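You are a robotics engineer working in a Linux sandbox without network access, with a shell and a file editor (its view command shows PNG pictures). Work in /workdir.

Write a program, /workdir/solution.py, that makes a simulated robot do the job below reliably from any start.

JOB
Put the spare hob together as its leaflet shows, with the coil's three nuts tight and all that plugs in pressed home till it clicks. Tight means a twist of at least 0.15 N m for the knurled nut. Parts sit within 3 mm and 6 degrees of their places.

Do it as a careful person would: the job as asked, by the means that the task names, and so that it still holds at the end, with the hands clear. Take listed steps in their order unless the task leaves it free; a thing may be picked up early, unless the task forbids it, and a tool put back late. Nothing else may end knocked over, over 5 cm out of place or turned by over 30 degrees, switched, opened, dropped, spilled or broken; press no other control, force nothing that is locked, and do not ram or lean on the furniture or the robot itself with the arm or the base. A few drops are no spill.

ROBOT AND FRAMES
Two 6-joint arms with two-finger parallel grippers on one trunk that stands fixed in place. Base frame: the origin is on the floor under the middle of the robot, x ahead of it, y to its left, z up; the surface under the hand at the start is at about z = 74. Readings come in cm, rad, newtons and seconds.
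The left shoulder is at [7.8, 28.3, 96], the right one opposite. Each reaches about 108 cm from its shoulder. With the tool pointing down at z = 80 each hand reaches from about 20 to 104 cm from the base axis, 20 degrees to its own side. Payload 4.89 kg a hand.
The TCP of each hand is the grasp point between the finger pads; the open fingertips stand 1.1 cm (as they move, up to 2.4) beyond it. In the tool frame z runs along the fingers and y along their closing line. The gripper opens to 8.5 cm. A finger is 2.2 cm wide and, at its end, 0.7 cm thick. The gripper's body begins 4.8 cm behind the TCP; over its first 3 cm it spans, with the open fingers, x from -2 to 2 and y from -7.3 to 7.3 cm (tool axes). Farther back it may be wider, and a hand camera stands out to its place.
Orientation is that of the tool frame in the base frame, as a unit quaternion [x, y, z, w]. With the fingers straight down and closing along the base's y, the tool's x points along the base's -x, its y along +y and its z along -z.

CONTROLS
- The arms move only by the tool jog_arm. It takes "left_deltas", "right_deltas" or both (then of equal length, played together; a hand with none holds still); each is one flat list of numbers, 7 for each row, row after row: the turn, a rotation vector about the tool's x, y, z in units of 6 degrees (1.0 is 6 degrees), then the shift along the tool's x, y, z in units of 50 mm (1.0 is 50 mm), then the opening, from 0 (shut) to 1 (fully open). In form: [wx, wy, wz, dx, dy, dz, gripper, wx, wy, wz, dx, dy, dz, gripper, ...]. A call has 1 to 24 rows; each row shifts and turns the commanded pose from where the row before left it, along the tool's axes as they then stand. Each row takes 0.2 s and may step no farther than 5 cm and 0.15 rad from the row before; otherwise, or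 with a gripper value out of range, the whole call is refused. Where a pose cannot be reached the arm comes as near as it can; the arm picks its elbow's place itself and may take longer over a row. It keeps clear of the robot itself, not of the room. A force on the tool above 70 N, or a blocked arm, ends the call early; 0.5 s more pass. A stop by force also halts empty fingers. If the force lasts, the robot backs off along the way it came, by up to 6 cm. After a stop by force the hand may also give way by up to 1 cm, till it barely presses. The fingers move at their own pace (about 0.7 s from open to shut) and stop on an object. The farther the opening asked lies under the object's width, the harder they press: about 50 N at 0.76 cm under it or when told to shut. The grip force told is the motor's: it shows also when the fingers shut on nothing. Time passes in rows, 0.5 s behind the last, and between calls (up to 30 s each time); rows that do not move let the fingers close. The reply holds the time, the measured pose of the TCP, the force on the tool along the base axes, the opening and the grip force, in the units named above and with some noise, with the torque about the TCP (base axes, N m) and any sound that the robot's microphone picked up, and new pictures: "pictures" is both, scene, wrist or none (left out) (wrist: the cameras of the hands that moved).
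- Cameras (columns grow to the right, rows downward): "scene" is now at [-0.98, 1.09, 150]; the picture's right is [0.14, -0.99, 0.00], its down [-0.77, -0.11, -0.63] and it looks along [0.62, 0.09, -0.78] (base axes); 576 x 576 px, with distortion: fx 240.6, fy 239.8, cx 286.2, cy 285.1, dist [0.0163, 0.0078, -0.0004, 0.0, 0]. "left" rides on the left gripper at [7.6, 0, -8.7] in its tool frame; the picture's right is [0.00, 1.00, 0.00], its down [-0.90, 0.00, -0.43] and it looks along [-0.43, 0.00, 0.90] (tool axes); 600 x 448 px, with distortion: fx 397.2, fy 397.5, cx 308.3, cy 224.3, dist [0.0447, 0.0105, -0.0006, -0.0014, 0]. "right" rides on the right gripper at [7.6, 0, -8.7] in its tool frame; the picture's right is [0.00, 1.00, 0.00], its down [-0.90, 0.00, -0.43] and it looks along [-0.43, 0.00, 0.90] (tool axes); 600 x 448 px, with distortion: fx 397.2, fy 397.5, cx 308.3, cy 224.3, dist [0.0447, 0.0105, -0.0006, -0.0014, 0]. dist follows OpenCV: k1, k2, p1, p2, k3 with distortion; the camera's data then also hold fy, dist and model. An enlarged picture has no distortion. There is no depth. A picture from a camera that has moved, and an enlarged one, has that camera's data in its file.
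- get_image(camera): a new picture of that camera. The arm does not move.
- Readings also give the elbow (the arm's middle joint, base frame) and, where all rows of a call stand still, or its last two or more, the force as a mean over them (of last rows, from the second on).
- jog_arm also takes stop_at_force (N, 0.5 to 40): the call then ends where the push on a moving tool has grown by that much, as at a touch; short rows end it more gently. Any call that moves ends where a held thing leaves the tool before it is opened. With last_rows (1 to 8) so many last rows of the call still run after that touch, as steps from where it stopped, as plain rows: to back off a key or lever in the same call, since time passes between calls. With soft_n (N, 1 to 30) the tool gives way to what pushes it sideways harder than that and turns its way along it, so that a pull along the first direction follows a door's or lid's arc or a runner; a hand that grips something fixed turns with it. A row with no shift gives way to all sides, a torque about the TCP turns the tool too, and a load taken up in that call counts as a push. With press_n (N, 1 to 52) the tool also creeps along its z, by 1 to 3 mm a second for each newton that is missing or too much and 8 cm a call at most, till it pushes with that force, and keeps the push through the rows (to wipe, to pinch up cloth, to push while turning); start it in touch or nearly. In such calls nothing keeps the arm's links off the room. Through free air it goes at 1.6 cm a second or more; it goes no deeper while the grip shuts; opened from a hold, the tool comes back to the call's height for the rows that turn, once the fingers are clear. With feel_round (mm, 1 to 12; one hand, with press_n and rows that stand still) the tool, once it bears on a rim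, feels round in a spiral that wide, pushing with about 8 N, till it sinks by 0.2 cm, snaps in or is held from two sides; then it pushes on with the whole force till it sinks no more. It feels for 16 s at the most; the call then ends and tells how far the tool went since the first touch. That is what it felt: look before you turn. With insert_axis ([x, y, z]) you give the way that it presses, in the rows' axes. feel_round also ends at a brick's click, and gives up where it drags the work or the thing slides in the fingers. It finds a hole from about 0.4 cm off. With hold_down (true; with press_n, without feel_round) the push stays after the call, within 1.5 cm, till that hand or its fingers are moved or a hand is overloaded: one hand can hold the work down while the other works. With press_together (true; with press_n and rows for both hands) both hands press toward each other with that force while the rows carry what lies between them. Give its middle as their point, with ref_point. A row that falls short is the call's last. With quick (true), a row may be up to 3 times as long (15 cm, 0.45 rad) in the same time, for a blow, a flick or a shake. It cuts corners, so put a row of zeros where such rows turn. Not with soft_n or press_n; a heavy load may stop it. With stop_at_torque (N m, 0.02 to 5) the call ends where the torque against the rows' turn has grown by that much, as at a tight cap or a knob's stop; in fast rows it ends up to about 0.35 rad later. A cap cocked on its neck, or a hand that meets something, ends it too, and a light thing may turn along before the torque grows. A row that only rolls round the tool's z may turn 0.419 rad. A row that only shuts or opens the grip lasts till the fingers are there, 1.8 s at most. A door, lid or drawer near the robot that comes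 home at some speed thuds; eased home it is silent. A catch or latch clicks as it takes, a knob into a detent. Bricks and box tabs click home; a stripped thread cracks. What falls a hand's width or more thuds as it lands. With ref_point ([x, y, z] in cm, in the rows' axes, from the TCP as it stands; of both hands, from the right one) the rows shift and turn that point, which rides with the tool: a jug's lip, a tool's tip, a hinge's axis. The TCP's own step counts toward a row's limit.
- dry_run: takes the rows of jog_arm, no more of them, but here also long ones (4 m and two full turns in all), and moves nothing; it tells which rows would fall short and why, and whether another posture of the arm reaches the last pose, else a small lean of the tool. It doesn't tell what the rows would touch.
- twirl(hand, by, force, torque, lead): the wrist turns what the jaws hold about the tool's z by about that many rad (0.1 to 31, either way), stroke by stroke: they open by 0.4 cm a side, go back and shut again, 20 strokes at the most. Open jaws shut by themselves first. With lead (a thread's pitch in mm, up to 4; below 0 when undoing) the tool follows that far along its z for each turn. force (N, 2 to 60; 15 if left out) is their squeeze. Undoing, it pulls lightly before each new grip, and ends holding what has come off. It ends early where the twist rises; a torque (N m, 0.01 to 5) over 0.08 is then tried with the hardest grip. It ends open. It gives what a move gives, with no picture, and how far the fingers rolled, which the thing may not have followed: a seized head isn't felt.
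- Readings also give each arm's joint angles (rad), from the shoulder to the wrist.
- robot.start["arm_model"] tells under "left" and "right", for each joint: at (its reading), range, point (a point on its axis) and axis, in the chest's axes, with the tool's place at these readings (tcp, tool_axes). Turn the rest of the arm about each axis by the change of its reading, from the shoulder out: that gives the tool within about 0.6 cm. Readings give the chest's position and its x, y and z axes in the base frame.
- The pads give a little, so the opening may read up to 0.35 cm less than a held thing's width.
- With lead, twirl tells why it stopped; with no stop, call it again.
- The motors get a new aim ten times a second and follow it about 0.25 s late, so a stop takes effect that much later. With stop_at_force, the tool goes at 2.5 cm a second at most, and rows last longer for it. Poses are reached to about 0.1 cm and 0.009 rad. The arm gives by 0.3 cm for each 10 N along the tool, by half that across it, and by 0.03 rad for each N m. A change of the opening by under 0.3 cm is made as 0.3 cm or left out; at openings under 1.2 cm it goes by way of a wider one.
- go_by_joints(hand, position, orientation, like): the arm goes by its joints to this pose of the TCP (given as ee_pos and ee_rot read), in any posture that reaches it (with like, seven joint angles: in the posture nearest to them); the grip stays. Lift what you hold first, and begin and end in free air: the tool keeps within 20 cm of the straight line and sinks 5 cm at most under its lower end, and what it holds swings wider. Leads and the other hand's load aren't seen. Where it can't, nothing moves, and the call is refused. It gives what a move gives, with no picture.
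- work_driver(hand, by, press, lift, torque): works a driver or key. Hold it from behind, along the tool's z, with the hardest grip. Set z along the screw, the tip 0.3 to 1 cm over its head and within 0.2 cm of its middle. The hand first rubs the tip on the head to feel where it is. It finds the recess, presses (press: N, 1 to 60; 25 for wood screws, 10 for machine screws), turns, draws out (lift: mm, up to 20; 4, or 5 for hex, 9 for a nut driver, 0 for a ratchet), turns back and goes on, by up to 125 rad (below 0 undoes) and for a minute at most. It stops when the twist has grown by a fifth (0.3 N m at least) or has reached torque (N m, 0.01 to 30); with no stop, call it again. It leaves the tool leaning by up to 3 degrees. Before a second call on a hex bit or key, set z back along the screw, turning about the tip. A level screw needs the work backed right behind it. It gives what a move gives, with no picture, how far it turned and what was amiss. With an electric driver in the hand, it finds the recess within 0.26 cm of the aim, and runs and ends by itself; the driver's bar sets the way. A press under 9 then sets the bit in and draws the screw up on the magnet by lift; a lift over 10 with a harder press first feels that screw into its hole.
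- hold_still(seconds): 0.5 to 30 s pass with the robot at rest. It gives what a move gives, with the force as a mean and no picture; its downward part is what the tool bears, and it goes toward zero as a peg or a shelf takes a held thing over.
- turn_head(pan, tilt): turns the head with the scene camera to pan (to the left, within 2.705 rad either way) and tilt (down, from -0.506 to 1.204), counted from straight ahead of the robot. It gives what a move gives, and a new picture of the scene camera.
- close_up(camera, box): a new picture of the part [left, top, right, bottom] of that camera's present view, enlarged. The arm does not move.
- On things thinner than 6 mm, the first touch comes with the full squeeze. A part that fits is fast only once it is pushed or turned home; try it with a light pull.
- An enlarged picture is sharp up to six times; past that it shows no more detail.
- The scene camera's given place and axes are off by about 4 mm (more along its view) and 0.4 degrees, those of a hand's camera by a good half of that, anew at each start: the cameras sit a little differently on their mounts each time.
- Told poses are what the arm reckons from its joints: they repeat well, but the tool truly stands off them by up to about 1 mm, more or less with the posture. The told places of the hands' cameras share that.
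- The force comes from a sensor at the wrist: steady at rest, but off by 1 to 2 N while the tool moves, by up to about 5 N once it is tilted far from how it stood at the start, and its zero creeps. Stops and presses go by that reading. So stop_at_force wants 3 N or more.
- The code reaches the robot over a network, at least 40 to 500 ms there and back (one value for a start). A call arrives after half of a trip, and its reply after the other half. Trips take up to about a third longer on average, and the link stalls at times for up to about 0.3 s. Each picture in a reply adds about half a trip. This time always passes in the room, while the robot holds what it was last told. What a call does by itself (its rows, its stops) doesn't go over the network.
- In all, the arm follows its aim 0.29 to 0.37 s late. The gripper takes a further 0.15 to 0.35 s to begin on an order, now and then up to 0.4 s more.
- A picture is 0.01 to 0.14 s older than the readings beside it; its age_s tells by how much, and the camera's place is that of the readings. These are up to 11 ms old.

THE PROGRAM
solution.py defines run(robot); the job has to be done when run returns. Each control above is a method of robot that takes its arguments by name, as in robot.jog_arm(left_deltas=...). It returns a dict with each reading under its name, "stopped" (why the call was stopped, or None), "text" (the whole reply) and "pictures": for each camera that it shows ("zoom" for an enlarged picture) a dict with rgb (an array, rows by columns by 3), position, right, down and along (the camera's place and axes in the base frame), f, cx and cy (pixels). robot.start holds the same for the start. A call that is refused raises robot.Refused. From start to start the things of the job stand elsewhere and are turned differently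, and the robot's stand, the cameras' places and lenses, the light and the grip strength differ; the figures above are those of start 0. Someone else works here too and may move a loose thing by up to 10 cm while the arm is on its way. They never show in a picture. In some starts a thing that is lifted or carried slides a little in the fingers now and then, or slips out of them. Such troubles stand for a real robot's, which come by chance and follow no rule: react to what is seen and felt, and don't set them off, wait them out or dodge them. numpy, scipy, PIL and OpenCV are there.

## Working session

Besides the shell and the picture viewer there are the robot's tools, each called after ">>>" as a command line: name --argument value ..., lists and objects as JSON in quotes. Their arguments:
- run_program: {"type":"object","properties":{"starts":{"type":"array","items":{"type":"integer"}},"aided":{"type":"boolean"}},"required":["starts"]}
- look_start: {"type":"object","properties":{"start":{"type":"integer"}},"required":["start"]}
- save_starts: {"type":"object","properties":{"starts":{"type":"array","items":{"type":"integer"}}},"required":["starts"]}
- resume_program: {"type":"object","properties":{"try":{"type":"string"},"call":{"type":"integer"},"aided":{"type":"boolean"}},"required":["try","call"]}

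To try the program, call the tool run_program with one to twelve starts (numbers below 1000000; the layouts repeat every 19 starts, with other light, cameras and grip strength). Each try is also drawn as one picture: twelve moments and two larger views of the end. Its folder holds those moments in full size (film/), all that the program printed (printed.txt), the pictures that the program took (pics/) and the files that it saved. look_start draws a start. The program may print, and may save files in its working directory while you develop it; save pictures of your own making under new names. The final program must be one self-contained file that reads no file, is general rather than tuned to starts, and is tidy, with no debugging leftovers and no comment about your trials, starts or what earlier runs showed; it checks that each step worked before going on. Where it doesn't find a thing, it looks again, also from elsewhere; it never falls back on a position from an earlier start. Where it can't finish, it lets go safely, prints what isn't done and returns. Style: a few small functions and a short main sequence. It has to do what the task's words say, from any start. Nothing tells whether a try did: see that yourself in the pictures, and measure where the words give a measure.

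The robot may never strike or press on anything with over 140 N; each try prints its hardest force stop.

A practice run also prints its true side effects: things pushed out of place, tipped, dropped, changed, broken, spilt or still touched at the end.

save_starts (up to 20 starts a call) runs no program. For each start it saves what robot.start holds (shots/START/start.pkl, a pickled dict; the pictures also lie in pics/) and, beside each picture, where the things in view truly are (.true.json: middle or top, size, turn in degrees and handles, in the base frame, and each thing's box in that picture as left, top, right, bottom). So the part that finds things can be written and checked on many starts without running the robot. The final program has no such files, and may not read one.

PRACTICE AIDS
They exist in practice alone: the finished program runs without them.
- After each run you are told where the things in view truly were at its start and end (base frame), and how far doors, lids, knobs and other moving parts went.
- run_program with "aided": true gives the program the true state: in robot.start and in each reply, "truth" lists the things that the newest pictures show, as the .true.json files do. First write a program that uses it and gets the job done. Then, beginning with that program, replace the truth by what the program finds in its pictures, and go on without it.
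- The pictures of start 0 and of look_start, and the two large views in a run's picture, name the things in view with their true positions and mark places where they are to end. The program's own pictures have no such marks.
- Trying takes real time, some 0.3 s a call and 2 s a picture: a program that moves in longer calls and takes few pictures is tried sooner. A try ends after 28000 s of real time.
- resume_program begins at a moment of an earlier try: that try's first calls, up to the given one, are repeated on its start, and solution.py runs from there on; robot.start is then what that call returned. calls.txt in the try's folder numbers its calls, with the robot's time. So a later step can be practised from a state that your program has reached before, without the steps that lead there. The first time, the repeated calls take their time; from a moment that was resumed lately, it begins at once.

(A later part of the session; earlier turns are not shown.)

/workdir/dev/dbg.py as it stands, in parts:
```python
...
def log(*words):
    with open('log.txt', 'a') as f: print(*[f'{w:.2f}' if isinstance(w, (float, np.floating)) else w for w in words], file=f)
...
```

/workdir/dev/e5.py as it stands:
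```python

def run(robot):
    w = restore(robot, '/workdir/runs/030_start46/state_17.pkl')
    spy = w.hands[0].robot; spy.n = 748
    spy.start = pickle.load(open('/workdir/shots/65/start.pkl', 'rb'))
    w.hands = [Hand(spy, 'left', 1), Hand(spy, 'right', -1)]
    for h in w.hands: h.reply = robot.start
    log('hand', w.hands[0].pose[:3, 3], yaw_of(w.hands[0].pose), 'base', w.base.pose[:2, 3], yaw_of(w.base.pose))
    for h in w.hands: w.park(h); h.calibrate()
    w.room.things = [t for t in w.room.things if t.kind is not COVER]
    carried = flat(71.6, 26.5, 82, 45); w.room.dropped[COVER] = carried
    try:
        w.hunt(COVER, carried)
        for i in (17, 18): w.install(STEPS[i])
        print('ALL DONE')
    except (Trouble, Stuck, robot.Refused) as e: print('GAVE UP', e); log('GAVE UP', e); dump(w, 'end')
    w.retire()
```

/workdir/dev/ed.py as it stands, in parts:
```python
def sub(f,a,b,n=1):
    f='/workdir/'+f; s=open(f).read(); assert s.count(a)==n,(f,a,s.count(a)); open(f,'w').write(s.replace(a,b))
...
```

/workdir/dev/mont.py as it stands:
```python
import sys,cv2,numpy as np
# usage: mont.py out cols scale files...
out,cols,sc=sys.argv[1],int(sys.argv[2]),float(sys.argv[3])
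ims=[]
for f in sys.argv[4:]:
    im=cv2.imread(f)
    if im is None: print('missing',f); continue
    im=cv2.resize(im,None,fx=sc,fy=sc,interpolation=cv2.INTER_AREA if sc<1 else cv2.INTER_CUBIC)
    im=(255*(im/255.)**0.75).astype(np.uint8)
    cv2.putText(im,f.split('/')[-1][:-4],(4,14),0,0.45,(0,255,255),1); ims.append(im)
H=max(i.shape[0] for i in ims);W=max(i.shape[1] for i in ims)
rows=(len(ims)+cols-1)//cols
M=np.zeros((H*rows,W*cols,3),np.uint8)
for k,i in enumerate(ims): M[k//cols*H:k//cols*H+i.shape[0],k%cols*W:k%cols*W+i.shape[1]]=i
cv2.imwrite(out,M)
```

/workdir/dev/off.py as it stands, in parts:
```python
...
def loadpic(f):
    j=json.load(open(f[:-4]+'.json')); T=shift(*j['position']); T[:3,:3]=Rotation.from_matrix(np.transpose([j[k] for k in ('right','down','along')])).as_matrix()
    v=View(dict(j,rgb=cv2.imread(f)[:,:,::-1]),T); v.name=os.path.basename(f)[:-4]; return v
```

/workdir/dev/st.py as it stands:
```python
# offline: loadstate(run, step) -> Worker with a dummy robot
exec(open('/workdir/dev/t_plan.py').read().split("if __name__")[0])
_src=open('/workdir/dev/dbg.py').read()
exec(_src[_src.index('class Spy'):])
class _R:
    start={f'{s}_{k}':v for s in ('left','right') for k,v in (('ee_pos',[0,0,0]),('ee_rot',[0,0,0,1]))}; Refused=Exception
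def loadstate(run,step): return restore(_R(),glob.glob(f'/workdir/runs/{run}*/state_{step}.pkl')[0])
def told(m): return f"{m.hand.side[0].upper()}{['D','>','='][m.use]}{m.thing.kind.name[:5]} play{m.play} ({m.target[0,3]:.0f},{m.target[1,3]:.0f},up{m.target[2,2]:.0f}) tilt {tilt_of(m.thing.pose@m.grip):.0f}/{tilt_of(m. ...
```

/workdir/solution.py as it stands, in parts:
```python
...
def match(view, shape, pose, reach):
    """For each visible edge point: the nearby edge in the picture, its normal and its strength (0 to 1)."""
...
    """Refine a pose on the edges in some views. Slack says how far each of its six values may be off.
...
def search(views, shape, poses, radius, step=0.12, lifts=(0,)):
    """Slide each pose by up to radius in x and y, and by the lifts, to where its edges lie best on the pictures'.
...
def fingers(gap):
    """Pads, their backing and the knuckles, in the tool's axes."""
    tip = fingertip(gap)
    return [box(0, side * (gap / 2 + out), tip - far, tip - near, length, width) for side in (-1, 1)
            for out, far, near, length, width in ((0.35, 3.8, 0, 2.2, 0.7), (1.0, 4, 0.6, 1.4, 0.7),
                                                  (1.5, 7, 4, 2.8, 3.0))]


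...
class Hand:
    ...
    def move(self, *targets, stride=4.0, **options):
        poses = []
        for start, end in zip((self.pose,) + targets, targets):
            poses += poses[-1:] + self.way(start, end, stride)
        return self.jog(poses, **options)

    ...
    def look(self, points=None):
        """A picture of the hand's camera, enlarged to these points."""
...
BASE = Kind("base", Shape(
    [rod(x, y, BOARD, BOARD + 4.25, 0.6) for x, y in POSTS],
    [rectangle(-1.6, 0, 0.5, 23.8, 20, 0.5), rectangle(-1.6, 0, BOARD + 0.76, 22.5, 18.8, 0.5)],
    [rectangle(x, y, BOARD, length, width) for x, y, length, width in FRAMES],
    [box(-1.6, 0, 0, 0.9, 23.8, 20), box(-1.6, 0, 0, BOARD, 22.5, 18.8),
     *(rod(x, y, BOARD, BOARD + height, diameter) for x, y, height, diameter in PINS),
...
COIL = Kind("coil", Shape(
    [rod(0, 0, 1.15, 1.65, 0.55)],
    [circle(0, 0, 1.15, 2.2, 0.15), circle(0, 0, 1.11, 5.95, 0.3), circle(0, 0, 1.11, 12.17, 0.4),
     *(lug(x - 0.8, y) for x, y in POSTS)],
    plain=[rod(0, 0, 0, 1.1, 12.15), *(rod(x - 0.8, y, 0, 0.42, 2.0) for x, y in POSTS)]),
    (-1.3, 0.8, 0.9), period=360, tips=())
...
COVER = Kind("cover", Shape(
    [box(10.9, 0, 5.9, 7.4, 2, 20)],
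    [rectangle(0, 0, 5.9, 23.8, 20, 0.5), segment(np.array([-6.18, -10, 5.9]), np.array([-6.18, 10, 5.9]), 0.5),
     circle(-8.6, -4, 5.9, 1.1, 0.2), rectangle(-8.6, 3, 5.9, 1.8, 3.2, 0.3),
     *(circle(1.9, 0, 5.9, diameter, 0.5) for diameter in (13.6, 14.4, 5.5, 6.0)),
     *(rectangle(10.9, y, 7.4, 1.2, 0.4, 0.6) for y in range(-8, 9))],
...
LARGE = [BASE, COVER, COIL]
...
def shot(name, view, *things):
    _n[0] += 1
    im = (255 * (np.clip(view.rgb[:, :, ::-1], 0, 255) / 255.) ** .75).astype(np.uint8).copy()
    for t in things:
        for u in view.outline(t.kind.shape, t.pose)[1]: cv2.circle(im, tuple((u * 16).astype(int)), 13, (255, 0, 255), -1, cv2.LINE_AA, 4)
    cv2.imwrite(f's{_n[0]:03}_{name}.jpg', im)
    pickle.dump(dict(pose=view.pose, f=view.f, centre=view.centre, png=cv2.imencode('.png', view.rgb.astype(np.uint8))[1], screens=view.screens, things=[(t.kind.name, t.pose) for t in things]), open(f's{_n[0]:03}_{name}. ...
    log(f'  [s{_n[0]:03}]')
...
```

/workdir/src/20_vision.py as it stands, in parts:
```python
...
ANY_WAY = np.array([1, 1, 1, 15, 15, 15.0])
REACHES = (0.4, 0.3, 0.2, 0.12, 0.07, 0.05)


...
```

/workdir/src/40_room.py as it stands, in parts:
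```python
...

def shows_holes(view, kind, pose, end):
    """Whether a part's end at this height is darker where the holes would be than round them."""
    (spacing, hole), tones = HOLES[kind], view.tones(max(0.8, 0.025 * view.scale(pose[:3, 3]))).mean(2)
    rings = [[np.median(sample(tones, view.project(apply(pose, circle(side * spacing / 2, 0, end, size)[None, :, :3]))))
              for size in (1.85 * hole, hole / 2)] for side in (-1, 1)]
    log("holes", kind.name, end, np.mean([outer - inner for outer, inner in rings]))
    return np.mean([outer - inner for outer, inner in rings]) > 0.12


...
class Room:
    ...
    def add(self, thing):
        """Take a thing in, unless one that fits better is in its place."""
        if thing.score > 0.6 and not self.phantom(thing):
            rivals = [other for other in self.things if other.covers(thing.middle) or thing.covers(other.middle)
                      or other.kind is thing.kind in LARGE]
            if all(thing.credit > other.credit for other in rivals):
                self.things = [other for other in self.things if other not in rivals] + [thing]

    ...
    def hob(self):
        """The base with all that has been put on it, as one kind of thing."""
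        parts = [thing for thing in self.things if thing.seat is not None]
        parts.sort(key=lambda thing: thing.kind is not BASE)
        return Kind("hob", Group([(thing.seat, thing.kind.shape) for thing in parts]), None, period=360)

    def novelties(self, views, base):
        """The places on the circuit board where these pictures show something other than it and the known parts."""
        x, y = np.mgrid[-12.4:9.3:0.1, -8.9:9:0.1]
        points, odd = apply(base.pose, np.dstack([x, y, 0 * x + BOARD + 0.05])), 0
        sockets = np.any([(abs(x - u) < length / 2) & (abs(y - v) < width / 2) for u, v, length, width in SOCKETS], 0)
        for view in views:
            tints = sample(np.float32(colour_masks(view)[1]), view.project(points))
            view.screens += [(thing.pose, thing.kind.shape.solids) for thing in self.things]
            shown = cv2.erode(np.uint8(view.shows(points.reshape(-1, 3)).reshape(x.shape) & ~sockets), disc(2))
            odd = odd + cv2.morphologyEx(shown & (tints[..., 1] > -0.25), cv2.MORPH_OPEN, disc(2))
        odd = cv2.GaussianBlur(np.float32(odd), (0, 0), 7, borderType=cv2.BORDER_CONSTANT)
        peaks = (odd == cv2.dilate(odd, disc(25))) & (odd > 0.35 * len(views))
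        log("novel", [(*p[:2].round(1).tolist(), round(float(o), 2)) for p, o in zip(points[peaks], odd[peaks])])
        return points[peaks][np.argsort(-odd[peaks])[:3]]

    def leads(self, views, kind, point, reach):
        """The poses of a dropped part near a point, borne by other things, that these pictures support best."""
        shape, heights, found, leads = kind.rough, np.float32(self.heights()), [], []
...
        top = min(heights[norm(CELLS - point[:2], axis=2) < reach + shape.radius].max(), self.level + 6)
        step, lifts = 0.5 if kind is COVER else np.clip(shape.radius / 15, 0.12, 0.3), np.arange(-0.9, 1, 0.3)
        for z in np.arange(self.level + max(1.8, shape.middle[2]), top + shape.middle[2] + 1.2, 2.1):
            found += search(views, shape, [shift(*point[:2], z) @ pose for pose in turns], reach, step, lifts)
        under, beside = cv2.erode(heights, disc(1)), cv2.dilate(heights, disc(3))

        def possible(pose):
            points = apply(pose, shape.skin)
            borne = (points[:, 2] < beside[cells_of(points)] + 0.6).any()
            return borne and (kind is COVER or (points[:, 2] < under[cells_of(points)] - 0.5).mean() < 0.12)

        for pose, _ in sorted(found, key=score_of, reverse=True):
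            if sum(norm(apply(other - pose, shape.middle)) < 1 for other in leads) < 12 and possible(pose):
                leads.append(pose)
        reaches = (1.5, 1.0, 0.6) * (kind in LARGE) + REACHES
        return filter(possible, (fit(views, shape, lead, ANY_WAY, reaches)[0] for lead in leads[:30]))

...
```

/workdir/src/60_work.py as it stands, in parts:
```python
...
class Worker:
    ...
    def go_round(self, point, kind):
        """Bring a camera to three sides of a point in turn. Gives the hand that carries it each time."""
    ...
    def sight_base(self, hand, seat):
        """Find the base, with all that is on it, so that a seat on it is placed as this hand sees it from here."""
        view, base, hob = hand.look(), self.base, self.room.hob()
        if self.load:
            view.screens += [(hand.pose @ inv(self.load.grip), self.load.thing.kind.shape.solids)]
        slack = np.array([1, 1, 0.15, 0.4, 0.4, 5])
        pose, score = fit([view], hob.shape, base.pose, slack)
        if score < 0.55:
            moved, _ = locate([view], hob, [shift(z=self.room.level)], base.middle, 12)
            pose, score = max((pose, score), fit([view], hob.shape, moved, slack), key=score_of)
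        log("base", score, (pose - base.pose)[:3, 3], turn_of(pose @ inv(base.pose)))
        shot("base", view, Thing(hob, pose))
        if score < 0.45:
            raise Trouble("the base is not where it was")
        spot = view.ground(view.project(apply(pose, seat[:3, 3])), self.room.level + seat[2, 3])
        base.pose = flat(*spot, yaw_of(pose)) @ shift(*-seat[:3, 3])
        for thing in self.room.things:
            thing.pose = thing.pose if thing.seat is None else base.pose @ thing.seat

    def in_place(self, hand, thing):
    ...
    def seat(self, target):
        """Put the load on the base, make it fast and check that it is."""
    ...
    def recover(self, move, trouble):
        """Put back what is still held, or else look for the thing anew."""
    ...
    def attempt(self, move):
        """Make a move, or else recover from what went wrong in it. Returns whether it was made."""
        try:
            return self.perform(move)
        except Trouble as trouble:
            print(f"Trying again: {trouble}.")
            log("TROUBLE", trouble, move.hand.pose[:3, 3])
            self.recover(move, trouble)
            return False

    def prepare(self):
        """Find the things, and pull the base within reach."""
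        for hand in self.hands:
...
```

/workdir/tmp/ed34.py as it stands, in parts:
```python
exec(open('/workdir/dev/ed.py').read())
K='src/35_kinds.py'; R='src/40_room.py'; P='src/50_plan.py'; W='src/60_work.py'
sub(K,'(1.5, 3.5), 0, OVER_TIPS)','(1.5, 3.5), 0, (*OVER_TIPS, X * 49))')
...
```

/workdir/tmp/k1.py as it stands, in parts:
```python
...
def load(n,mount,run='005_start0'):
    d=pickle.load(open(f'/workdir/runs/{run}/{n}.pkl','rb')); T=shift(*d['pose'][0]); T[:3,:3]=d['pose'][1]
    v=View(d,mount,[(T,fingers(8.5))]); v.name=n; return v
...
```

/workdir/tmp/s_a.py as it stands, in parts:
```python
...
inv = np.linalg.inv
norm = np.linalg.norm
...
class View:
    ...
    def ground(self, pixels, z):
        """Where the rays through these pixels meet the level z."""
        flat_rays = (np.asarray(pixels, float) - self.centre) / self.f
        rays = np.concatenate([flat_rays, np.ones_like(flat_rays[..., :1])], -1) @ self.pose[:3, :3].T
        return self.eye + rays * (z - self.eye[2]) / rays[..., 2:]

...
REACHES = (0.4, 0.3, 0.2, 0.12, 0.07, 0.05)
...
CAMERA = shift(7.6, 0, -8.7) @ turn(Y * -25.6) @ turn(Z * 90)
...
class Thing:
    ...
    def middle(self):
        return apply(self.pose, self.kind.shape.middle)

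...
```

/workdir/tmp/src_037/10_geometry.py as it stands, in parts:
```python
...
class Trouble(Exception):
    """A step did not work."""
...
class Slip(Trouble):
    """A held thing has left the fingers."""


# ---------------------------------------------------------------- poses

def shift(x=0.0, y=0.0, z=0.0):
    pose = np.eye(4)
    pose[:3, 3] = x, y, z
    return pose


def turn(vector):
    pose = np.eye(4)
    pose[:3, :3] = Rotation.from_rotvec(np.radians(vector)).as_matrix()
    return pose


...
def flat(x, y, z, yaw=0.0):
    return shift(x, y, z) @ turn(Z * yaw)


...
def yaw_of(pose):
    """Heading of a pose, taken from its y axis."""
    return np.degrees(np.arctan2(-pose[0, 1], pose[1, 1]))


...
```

```bash
cd /workdir && python3 - <<'EOF'
import glob,re
n=0
for f in sorted(glob.glob('runs/0[1234]*/log.txt')):
    for l in open(f):
        m=re.match(r'base ([\d.]+) \[ *([-\d.]+) +([-\d.]+)',l)
        if m:
            n+=1
            if abs(float(m[2]))+abs(float(m[3]))>1.2 or float(m[1])<.55: print(f[5:16],l.strip())
print(n)
EOF
python3 - <<'EOF'
exec(open('/workdir/dev/ed.py').read())
sub('src/40_room.py','''def shows_holes(''','''def traced(views, shape, start):
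    """The rough pose of a large thing that has been shoved over the table from a known one."""
    found = []
    for x, y in itertools.product((-9, 0, 9), repeat=2):
        pose, _ = search(views, shape, [shift(x, y) @ start @ turn(Z * yaw) for yaw in range(-40, 41, 5)], 5.5, 0.3)[0]
        found += search(views, shape, [pose @ turn(Z * yaw) for yaw in range(-4, 5, 2)], 1.5, 0.15)
    return max(found, key=score_of)[0]


def shows_holes(''')
sub('src/40_room.py','''    def novelties(''','''    def place_hob(self, pose):
        """Note that the base, with all that has been put on it, is in this pose."""
        for thing in self.things:
            thing.pose = thing.pose if thing.seat is None else pose @ thing.seat

    def novelties(''')
sub('src/60_work.py','''        base.pose = flat(*spot, yaw_of(pose)) @ shift(*-seat[:3, 3])
        for thing in self.room.things:
            thing.pose = thing.pose if thing.seat is None else base.pose @ thing.seat
''','''        self.room.place_hob(flat(*spot, yaw_of(pose)) @ shift(*-seat[:3, 3]))

    def find_base(self):
        """Look at the base from three sides, in case it has been shoved. A large part may lie over it."""
        shape, views = self.room.hob().shape, [hand.look() for hand in self.go_round(self.base.middle, BASE)]
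        starts = self.base.pose, traced(views, shape, self.base.pose)
        for view in views:
            view.screens += [(thing.pose, thing.kind.shape.solids) for thing in self.room.things
                             if thing.seat is None and thing.kind in LARGE]
        pose, score = max((fit(views, shape, start) for start in starts), key=score_of)
        log("found base", score, (pose - self.base.pose)[:2, 3], yaw_of(pose))
        if score > 0.5:
            self.room.place_hob(pose)
''')
sub('src/60_work.py','''            self.recover(move, trouble)
            return False
''','''            self.recover(move, trouble)
            if move.thing.kind in (COIL, COVER) or isinstance(trouble, Astray):
                self.find_base()
            return False
''')
sub('src/60_work.py','raise Trouble("the base is not where it was")','raise Astray("the base is not where it was")')
sub('src/10_geometry.py','''    """A held thing has left the fingers."""
''','''    """A held thing has left the fingers."""


class Astray(Trouble):
    """The base is not seen in its place."""
''')
EOF
python3 dev/build.py dev/dbg.py dev/e5.py; sed -i 's/^        w.hunt(COVER, carried)$/        w.hunt(COVER, carried); w.find_base()/' dev/e5.py; python3 dev/build.py dev/dbg.py dev/e5.py; grep -n "w.hunt" solution.py
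```

```text
013_start11 base 0.29 [ 0.2  -0.01 -0.13] [ 0.01  0.04 -0.03]
016_start2/ base 0.00 [0. 0. 0.] [ 0.  0. -0.]
016_start2/ base 0.00 [0. 0. 0.] [ 0.  0. -0.]
016_start2/ base 0.00 [0. 0. 0.] [ 0.  0. -0.]
016_start2/ base 0.00 [0. 0. 0.] [ 0.  0. -0.]
016_start2/ base 0.00 [0. 0. 0.] [ 0.  0. -0.]
016_start2/ base 0.00 [0. 0. 0.] [ 0.  0. -0.]
016_start2/ base 0.00 [0. 0. 0.] [ 0.  0. -0.]
016_start2/ base 0.00 [0. 0. 0.] [ 0.  0. -0.]
016_start2/ base 0.00 [0. 0. 0.] [ 0.  0. -0.]
016_start2/ base 0.00 [0. 0. 0.] [ 0.  0. -0.]
016_start2/ base 0.00 [0. 0. 0.] [ 0.  0. -0.]
016_start2/ base 0.00 [0. 0. 0.] [ 0.  0. -0.]
016_start2/ base 0.00 [0. 0. 0.] [ 0.  0. -0.]
018_start22 base 0.45 [-0.1  -0.07  0.01] [ 1.3  -0.34  1.81]
018_start22 base 0.47 [-0.08  0.18  0.04] [ 0.07  0.04 -0.69]
018_start22 base 0.53 [0.03 0.17 0.09] [-0.03  0.07 -0.58]
018_start22 base 0.43 [ 0.22 -0.21  0.32] [ 0.16 -0.3   0.04]
018_start27 base 0.51 [-0.27  0.09  0.24] [ 0.02 -0.76  0.54]
018_start27 base 0.50 [0.02 0.08 0.02] [ 0.24 -0.05  1.01]
018_start27 base 0.44 [-0.   -0.12  0.14] [ 0.29 -0.21 -0.43]
018_start27 base 0.37 [-0.03 -0.04  0.02] [-0.03  0.04  0.55]
018_start27 base 0.43 [ 0.24 -0.61 -0.04] [-0.34  0.03 -0.2 ]
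044_start65 base 0.41 [-5.87 -7.68 -0.01] [-0.02 -0.02 69.92]
1225
1938 lines
1938 lines
1934:        w.hunt(COVER, carried); w.find_base()
```

>>> resume_program --try "038_start65" --call 748

```text
start 65: the program ran to its end; ended at 1668 s after 83 calls; force stops 0; side effects: none; picture: runs/045_start65/film.png
truly, at the start (base frame, cm): fan middle [89.5, -19.8, 74.7], turned 165.0 degrees; heat sink middle [50.7, 10.0, 75.2], turned -155.0 degrees; copper choke middle [58.6, 15.7, 74.7], turned -173.0 degrees; copper coil middle [80.1, -2.2, 74.9], turned -73.0 degrees; white spacer middle [62.6, -15.0, 75.4], turned -116.0 degrees; white spacer middle [98.0, -15.6, 75.4], turned 38.0 degrees; white spacer middle [58.5, 2.1, 75.4], turned 169.0 degrees; glass-topped cover middle [90.5, 51.8, 77.7], turned 2.0 degrees; black capacitor middle [55.7, -3.3, 74.8], turned 81.0 degrees; black capacitor middle [57.6, -12.0, 74.8], turned -3.0 degrees; blue relay middle [60.1, 29.6, 74.9], turned -9.0 degrees; yellow filter middle [68.3, -25.0, 74.6], turned 142.0 degrees; fuse middle [70.8, 57.8, 75.2], turned -90.0 degrees; control board middle [68.4, 41.5, 75.2], turned -5.0 degrees; knurled nut middle [99.6, 6.1, 74.7], turned -140.0 degrees; knurled nut middle [96.9, 12.4, 74.7], turned -98.0 degrees
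truly, at the end (base frame, cm): glass-topped cover middle [74.7, 13.7, 78.6], turned -111.0 degrees; control board middle [66.6, 16.9, 78.6], turned -111.0 degrees; knurled nut middle [69.8, 7.6, 79.0], turned -146.0 degrees; hob knob middle [65.2, 13.2, 81.7], turned 12.0 degrees
ALL DONE
```

```bash
cd /workdir; d=$(ls -d runs/*_start65 | tail -1); echo $d; grep -v "^  \[s\|^$" $d/log.txt | cut -c1-220
```

```text
runs/045_start65
hand [80.74 32.84 98.73] -60.78 base [83.39 23.29] 0.45
HUNT cover [71.6  26.5  88.65] 12
spotted [(0.45, 75.8, 28.3, 83.1, 1.0), (0.83, 75.9, 28.5, 83.0, 1.0), (0.83, 75.9, 28.5, 83.0, 1.0), (0.83, 75.9, 28.5, 83.0, 1.0)]
best 0.83 [75.86 28.49 83.03] 0.98
found base 0.52 [ -7.02 -10.18] -22.07
MOVE left cover 2 0.60 [75.86 28.49 83.03] [74.89 13.71]
sight cover 0.90 [-0.    0.04] -0.14
grip 0.04 2.00 2.00 60.90
gripped 0.83 [-0.06  0.05] -0.14
held 0.64 0.61 [0.08 0.   0.5 ] [-0.28  0.21  0.19]
base 0.46 [-0.1   0.01  0.13] [-0.06 -0.32  0.15]
aim [0.01 0.01] [-0.06 -0.29  0.1 ]
lowered 0.15 [-1.9, 1.1, -4.2] True
depth [-0.06  0.07  0.11] [-0.04, 0.22, -0.02]
seated False 0.11
base 0.87 [-0.1   0.01  0.02] [-0.12 -0.05  0.32]
review 0.87 [-0.01  0.01] -0.00
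MOVE left knob 2 0.60 [50.55  1.54 74.9 ] [65.21 13.13]
sight knob 0.81 [ 0.03 -0.  ] 4.96
holes knob 1.80 0.02
grip -0.09 3.12 3.14 60.10
gripped 0.83 [-0.03  0.11] 0.00
held 0.82 0.06 [-0.03 -0.01  0.01] [ 0.  -1.6 -0. ]
base 0.95 [ 0.11  0.01 -0.01] [-0.15 -0.52  0.11]
aim [0.03 0.03] [0.2  0.04 0.25]
lowered 0.50 [1.3, 0.5, 1.4] True
pushed 12 83.64 False
   #828 jog_arm heard: snap
pushed 24 83.53 True
depth [-0.01  0.05  0.38] [0.04, 0.09, 0.02]
seated True 0.38
```

```bash
cd /workdir && ls runs/045_start65/*.jpg | tr '\n' ' '; python3 dev/mont.py tmp/a.png 2 1.2 runs/045_start65/s009_held.jpg runs/045_start65/s010_base.jpg
```

```text
runs/045_start65/s001_hunt.jpg runs/045_start65/s002_hunt.jpg runs/045_start65/s003_hunt.jpg runs/045_start65/s004_hunt.jpg runs/045_start65/s005_hunt.jpg runs/045_start65/s006_hunt.jpg runs/045_start65/s007_sight.jpg runs/045_start65/s008_gripped.jpg runs/045_start65/s009_held.jpg runs/045_start65/s010_base.jpg runs/045_start65/s011_base.jpg runs/045_start65/s012_review.jpg runs/045_start65/s013_sight.jpg runs/045_start65/s014_gripped.jpg runs/045_start65/s015_held.jpg runs/045_start65/s016_base.jpg 
```

View /workdir/tmp/a.png

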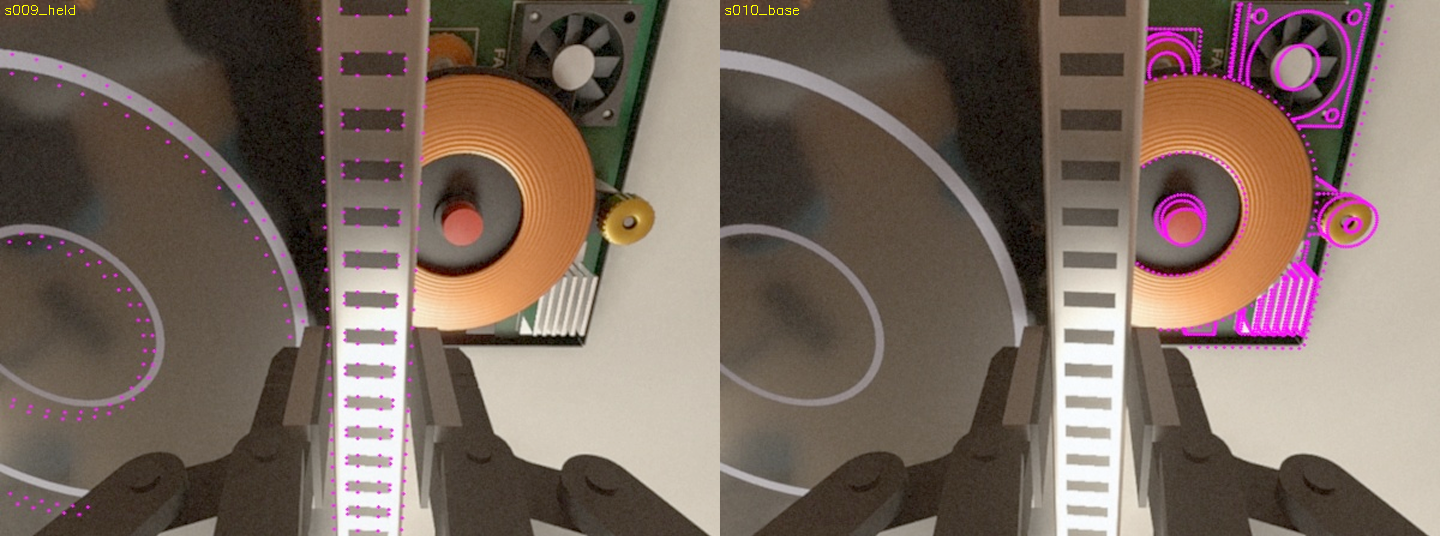

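```bash
cd /workdir && cat > dev/t_fb2.py <<'EOF'
exec(open('/workdir/dev/st.py').read())
w=loadstate('044_start65','end'); hob=w.room.hob(); cov=[t for t in w.room.things if t.kind is COVER][0]
fs=sorted(glob.glob('/workdir/runs/045_start65/pics/*_zoom.png'),key=lambda f:int(os.path.basename(f).split('_')[0]))
vs=[loadpic(f) for f in fs]
for i,v in enumerate(vs[:22]): print(i,v.name,round(v.f),v.eye,v.ground(v.centre,75))
vs=[v for v in vs if norm(v.ground(v.centre,75)[:2]-w.base.middle[:2])<1][:3]
c=pickle.load(open('/workdir/runs/045_start65/s007_sight.pkl','rb'))['things'][0][1]
for v in vs: tool=v.pose@inv(CAMERA); v.screens=[(tool,fingers(8.5))]
p=traced(vs,hob.shape,w.base.pose); print(p[:2,3],yaw_of(p))
for v in vs: v.screens+=[(c,COVER.shape.solids)]
for r in (REACHES,(.6,)+REACHES,(1,.6)+REACHES,REACHES*2):
  for d in ((0,0,0),(.3,0,-1),(-.3,.3,1.5),(0,-.4,-2)):
    q,s=fit(vs,hob.shape,shift(*d[:2])@p@turn(Z*d[2]),reaches=r); print(len(r),d,round(s,2),q[:2,3],round(yaw_of(q),1))
EOF
python3 dev/t_fb2.py | tail -20
```

```text
19 856_zoom 403 [70.92 42.59 91.32] [77.955 37.733 75.   ]
20 859_zoom 403 [ 75.78  21.63 100.6 ] [71.156  9.635 75.   ]
21 860_zoom 402 [ 75.81  21.65 100.62] [71.145  9.674 75.   ]
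[76.492 12.791] -23.55460624463362
6 (0, 0, 0) 0.46 [76.458 12.807] -23.1
6 (0.3, 0, -1) 0.45 [76.812 12.763] -24.9
6 (-0.3, 0.3, 1.5) 0.51 [76.126 13.068] -21.5
6 (0, -0.4, -2) 0.46 [76.527 12.395] -25.7
7 (0, 0, 0) 0.47 [76.42  12.829] -22.9
7 (0.3, 0, -1) 0.45 [76.8   12.771] -25.1
7 (-0.3, 0.3, 1.5) 0.53 [76.069 13.105] -21.3
7 (0, -0.4, -2) 0.46 [76.543 12.428] -25.8
8 (0, 0, 0) 0.51 [76.319 12.921] -21.9
8 (0.3, 0, -1) 0.45 [76.731 12.829] -25.0
8 (-0.3, 0.3, 1.5) 0.54 [76.024 13.148] -21.6
8 (0, -0.4, -2) 0.46 [76.54  12.441] -25.8
12 (0, 0, 0) 0.47 [76.431 12.822] -22.8
12 (0.3, 0, -1) 0.45 [76.844 12.756] -25.3
12 (-0.3, 0.3, 1.5) 0.52 [76.072 13.086] -21.2
12 (0, -0.4, -2) 0.46 [76.549 12.423] -25.8
```

```bash
cd /workdir && python3 - <<'EOF'
exec(open('/workdir/dev/ed.py').read())
sub('src/20_vision.py','''REACHES = (0.4, 0.3, 0.2, 0.12, 0.07, 0.05)
''','''REACHES = (0.4, 0.3, 0.2, 0.12, 0.07, 0.05)
FROM_AFAR = (1.5, 1.0, 0.6, *REACHES)
''')
sub('src/40_room.py','reaches = (1.5, 1.0, 0.6) * (kind in LARGE) + REACHES','reaches = FROM_AFAR if kind in LARGE else REACHES')
sub('src/60_work.py','''        starts = self.base.pose, traced(views, shape, self.base.pose)
''','''        rough = traced(views, shape, self.base.pose)
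''')
sub('src/60_work.py','max((fit(views, shape, start) for start in starts), key=score_of)','max(fit(views, shape, self.base.pose), fit(views, shape, rough, reaches=FROM_AFAR), key=score_of)')
sub('src/60_work.py','''        if score > 0.5:
            self.room.place_hob(pose)''','''        if score > 0.45:
            self.room.place_hob(pose)''')
EOF
cat > dev/lint.py <<'EOF'
import ast, builtins
src=open('/workdir/solution.py').read(); t=ast.parse(src); glob=set(dir(builtins))
for i,l in enumerate(src.split('\n')):
    if len(l)>120 or 'shot(' in l or ' log(' in l: print('line',i+1,len(l),l[:60])
for n in t.body:
    if isinstance(n,(ast.FunctionDef,ast.ClassDef)): glob.add(n.name)
    elif isinstance(n,(ast.Import,ast.ImportFrom)):
        for a in n.names: glob.add((a.asname or a.name).split('.')[0])
    else:
        for m in ast.walk(n):
            if isinstance(m,ast.Name) and isinstance(m.ctx,ast.Store): glob.add(m.id)
def chk(fn):
    loc=set()
    for m in ast.walk(fn):
        if isinstance(m,ast.Name) and isinstance(m.ctx,ast.Store): loc.add(m.id)
        if isinstance(m,ast.arg): loc.add(m.arg)
        if isinstance(m,ast.FunctionDef): loc.add(m.name)
        if isinstance(m,ast.ExceptHandler) and m.name: loc.add(m.name)
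    loads={m.id for m in ast.walk(fn) if isinstance(m,ast.Name) and isinstance(m.ctx,ast.Load)}
    for x in loads-loc-glob: print('undefined',fn.name,x)
    for x in {m.id for m in ast.walk(fn) if isinstance(m,ast.Name) and isinstance(m.ctx,ast.Store)}-loads-{'_'}: print('unused local',fn.name,x)
    for a in fn.args.args:
        if a.arg not in loads and a.arg!='self': print('unused arg',fn.name,a.arg)
for n in t.body:
    if isinstance(n,ast.FunctionDef): chk(n)
    if isinstance(n,ast.ClassDef):
        for m in n.body:
            if isinstance(m,ast.FunctionDef): chk(m)
loads={m.id for m in ast.walk(t) if isinstance(m,ast.Name) and isinstance(m.ctx,ast.Load)}|{m.attr for m in ast.walk(t) if isinstance(m,ast.Attribute)}
for g in glob-set(dir(builtins))-loads-{'run'}: print('unused global',g)
EOF
python3 dev/build.py && python3 -m py_compile solution.py && python3 dev/lint.py; diff tmp/solution_037.py solution.py
```

```text
1839 lines
34a35,38
> class Astray(Trouble):
>     """The base is not seen in its place."""
> 
> 
320a325,326
> REACHES = (0.4, 0.3, 0.2, 0.12, 0.07, 0.05)
> FROM_AFAR = (1.5, 1.0, 0.6, *REACHES)
323c329
< def fit(views, shape, pose, slack=ON_TABLE, reaches=(0.4, 0.3, 0.2, 0.12, 0.07, 0.05)):
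---
> def fit(views, shape, pose, slack=ON_TABLE, reaches=REACHES):
843a850,858
> def traced(views, shape, start):
>     """The rough pose of a large thing that has been shoved over the table from a known one."""
>     found = []
>     for x, y in itertools.product((-9, 0, 9), repeat=2):
>         pose, _ = search(views, shape, [shift(x, y) @ start @ turn(Z * yaw) for yaw in range(-40, 41, 5)], 5.5, 0.3)[0]
>         found += search(views, shape, [pose @ turn(Z * yaw) for yaw in range(-4, 5, 2)], 1.5, 0.15)
>     return max(found, key=score_of)[0]
> 
> 
869,870c884,885
< def attitudes(kind, carried):
<     """How a dropped part may be turned: a large one much as it was carried, a small one in any way."""
---
> def attitudes(kind):
>     """How a dropped part may be turned: a large one only leans, a small one may lie in any way."""
872c887,888
<         return [turn(vector) @ turn(Z * yaw_of(carried)) for vector in itertools.product(range(-18, 19, 6), repeat=3)]
---
>         leans = itertools.product((-12, 0, 12), (-12, 0, 12), range(0, 360, 6))
>         return [turn(X * x + Y * y) @ turn(Z * yaw) for x, y, yaw in leans]
1027a1044,1048
>     def place_hob(self, pose):
>         """Note that the base, with all that has been put on it, is in this pose."""
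>         for thing in self.things:
>             thing.pose = thing.pose if thing.seat is None else pose @ thing.seat
> 
1042c1063
<     def leads(self, views, kind, carried, point, reach):
---
>     def leads(self, views, kind, point, reach):
1045c1066
<         turns = [attitude @ shift(*-shape.middle) for attitude in attitudes(kind, carried)]
---
>         turns = [attitude @ shift(*-shape.middle) for attitude in attitudes(kind)]
1047,1049c1068,1070
<         for z in np.arange(self.level + 1.8, top + shape.middle[2] + 1.2, 2.1):
<             found += search(views, shape, [shift(*point[:2], z) @ pose for pose in turns], reach,
<                             np.clip(shape.radius / 15, 0.12, 0.3), np.arange(-0.9, 1, 0.3))
---
>         step, lifts = 0.5 if kind is COVER else np.clip(shape.radius / 15, 0.12, 0.3), np.arange(-0.9, 1, 0.3)
>         for z in np.arange(self.level + max(1.8, shape.middle[2]), top + shape.middle[2] + 1.2, 2.1):
>             found += search(views, shape, [shift(*point[:2], z) @ pose for pose in turns], reach, step, lifts)
1060c1081,1082
<         return filter(possible, (fit(views, shape, lead, ANY_WAY)[0] for lead in leads[:30]))
---
>         reaches = FROM_AFAR if kind in LARGE else REACHES
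>         return filter(possible, (fit(views, shape, lead, ANY_WAY, reaches)[0] for lead in leads[:30]))
1062c1084
<     def spot(self, views, kind, carried, point, reach):
---
>     def spot(self, views, kind, point, reach):
1065c1087
<                 for lead in self.leads(views, kind, carried, point, reach)]
---
>                 for lead in self.leads(views, kind, point, reach)]
1389c1411
<     def look_among(self, kind, carried, point, reach):
---
>     def look_among(self, kind, point, reach):
1395c1417
<         things = self.room.spot([close for _, close in pairs], kind, carried, point, reach) if len(pairs) > 1 else []
---
>         things = self.room.spot([close for _, close in pairs], kind, point, reach) if len(pairs) > 1 else []
1399c1421
<         thing = max(things, key=lambda thing: thing.score, default=Thing(kind, carried, 0))
---
>         thing = max(things, key=lambda thing: thing.score, default=Thing(kind, shift(*point), 0))
1412c1434
<                     self.look_among(kind, carried, place, 1 + kind.shape.radius / 2)
---
>                     self.look_among(kind, place, 1 + kind.shape.radius / 2)
1416c1438
<             self.look_among(kind, carried, point, 6)
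---
>             self.look_among(kind, point, 12 if kind is COVER else 6)
1426c1448
<             self.look_among(kind, thing.pose, thing.middle, 1.0)
---
>             self.look_among(kind, thing.middle, 1.0)
1513c1535
<             raise Trouble("the base is not where it was")
---
>             raise Astray("the base is not where it was")
1515,1517c1537,1548
<         base.pose = flat(*spot, yaw_of(pose)) @ shift(*-seat[:3, 3])
<         for thing in self.room.things:
<             thing.pose = thing.pose if thing.seat is None else base.pose @ thing.seat
---
>         self.room.place_hob(flat(*spot, yaw_of(pose)) @ shift(*-seat[:3, 3]))
> 
>     def find_base(self):
>         """Look at the base from three sides, in case it has been shoved. A large part may lie over it."""
>         shape, views = self.room.hob().shape, [hand.look() for hand in self.go_round(self.base.middle, BASE)]
>         rough = traced(views, shape, self.base.pose)
>         for view in views:
>             view.screens += [(thing.pose, thing.kind.shape.solids) for thing in self.room.things
>                              if thing.seat is None and thing.kind in LARGE]
>         pose, score = max(fit(views, shape, self.base.pose), fit(views, shape, rough, reaches=FROM_AFAR), key=score_of)
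>         if score > 0.45:
>             self.room.place_hob(pose)
1520c1551
<         """Whether a part that has just been let go is seen in its seat."""
---
>         """Whether a part that has just been let go is seen in its seat. One that plugs in may still stand proud."""
1524c1555,1556
<         pose, score = fit([view], thing.kind.shape, thing.pose)
---
>         heights = (0, 0.3, 0.6) if thing.kind in CLICKING else (0,)
>         pose, score = max((fit([view], thing.kind.shape, shift(z=z) @ thing.pose) for z in heights), key=score_of)
1732a1765,1766
>             if move.thing.kind in (COIL, COVER) or isinstance(trouble, Astray):
>                 self.find_base()
```

```bash
cd /workdir && cp solution.py tmp/solution_046.py
```

```text
(no output)
```

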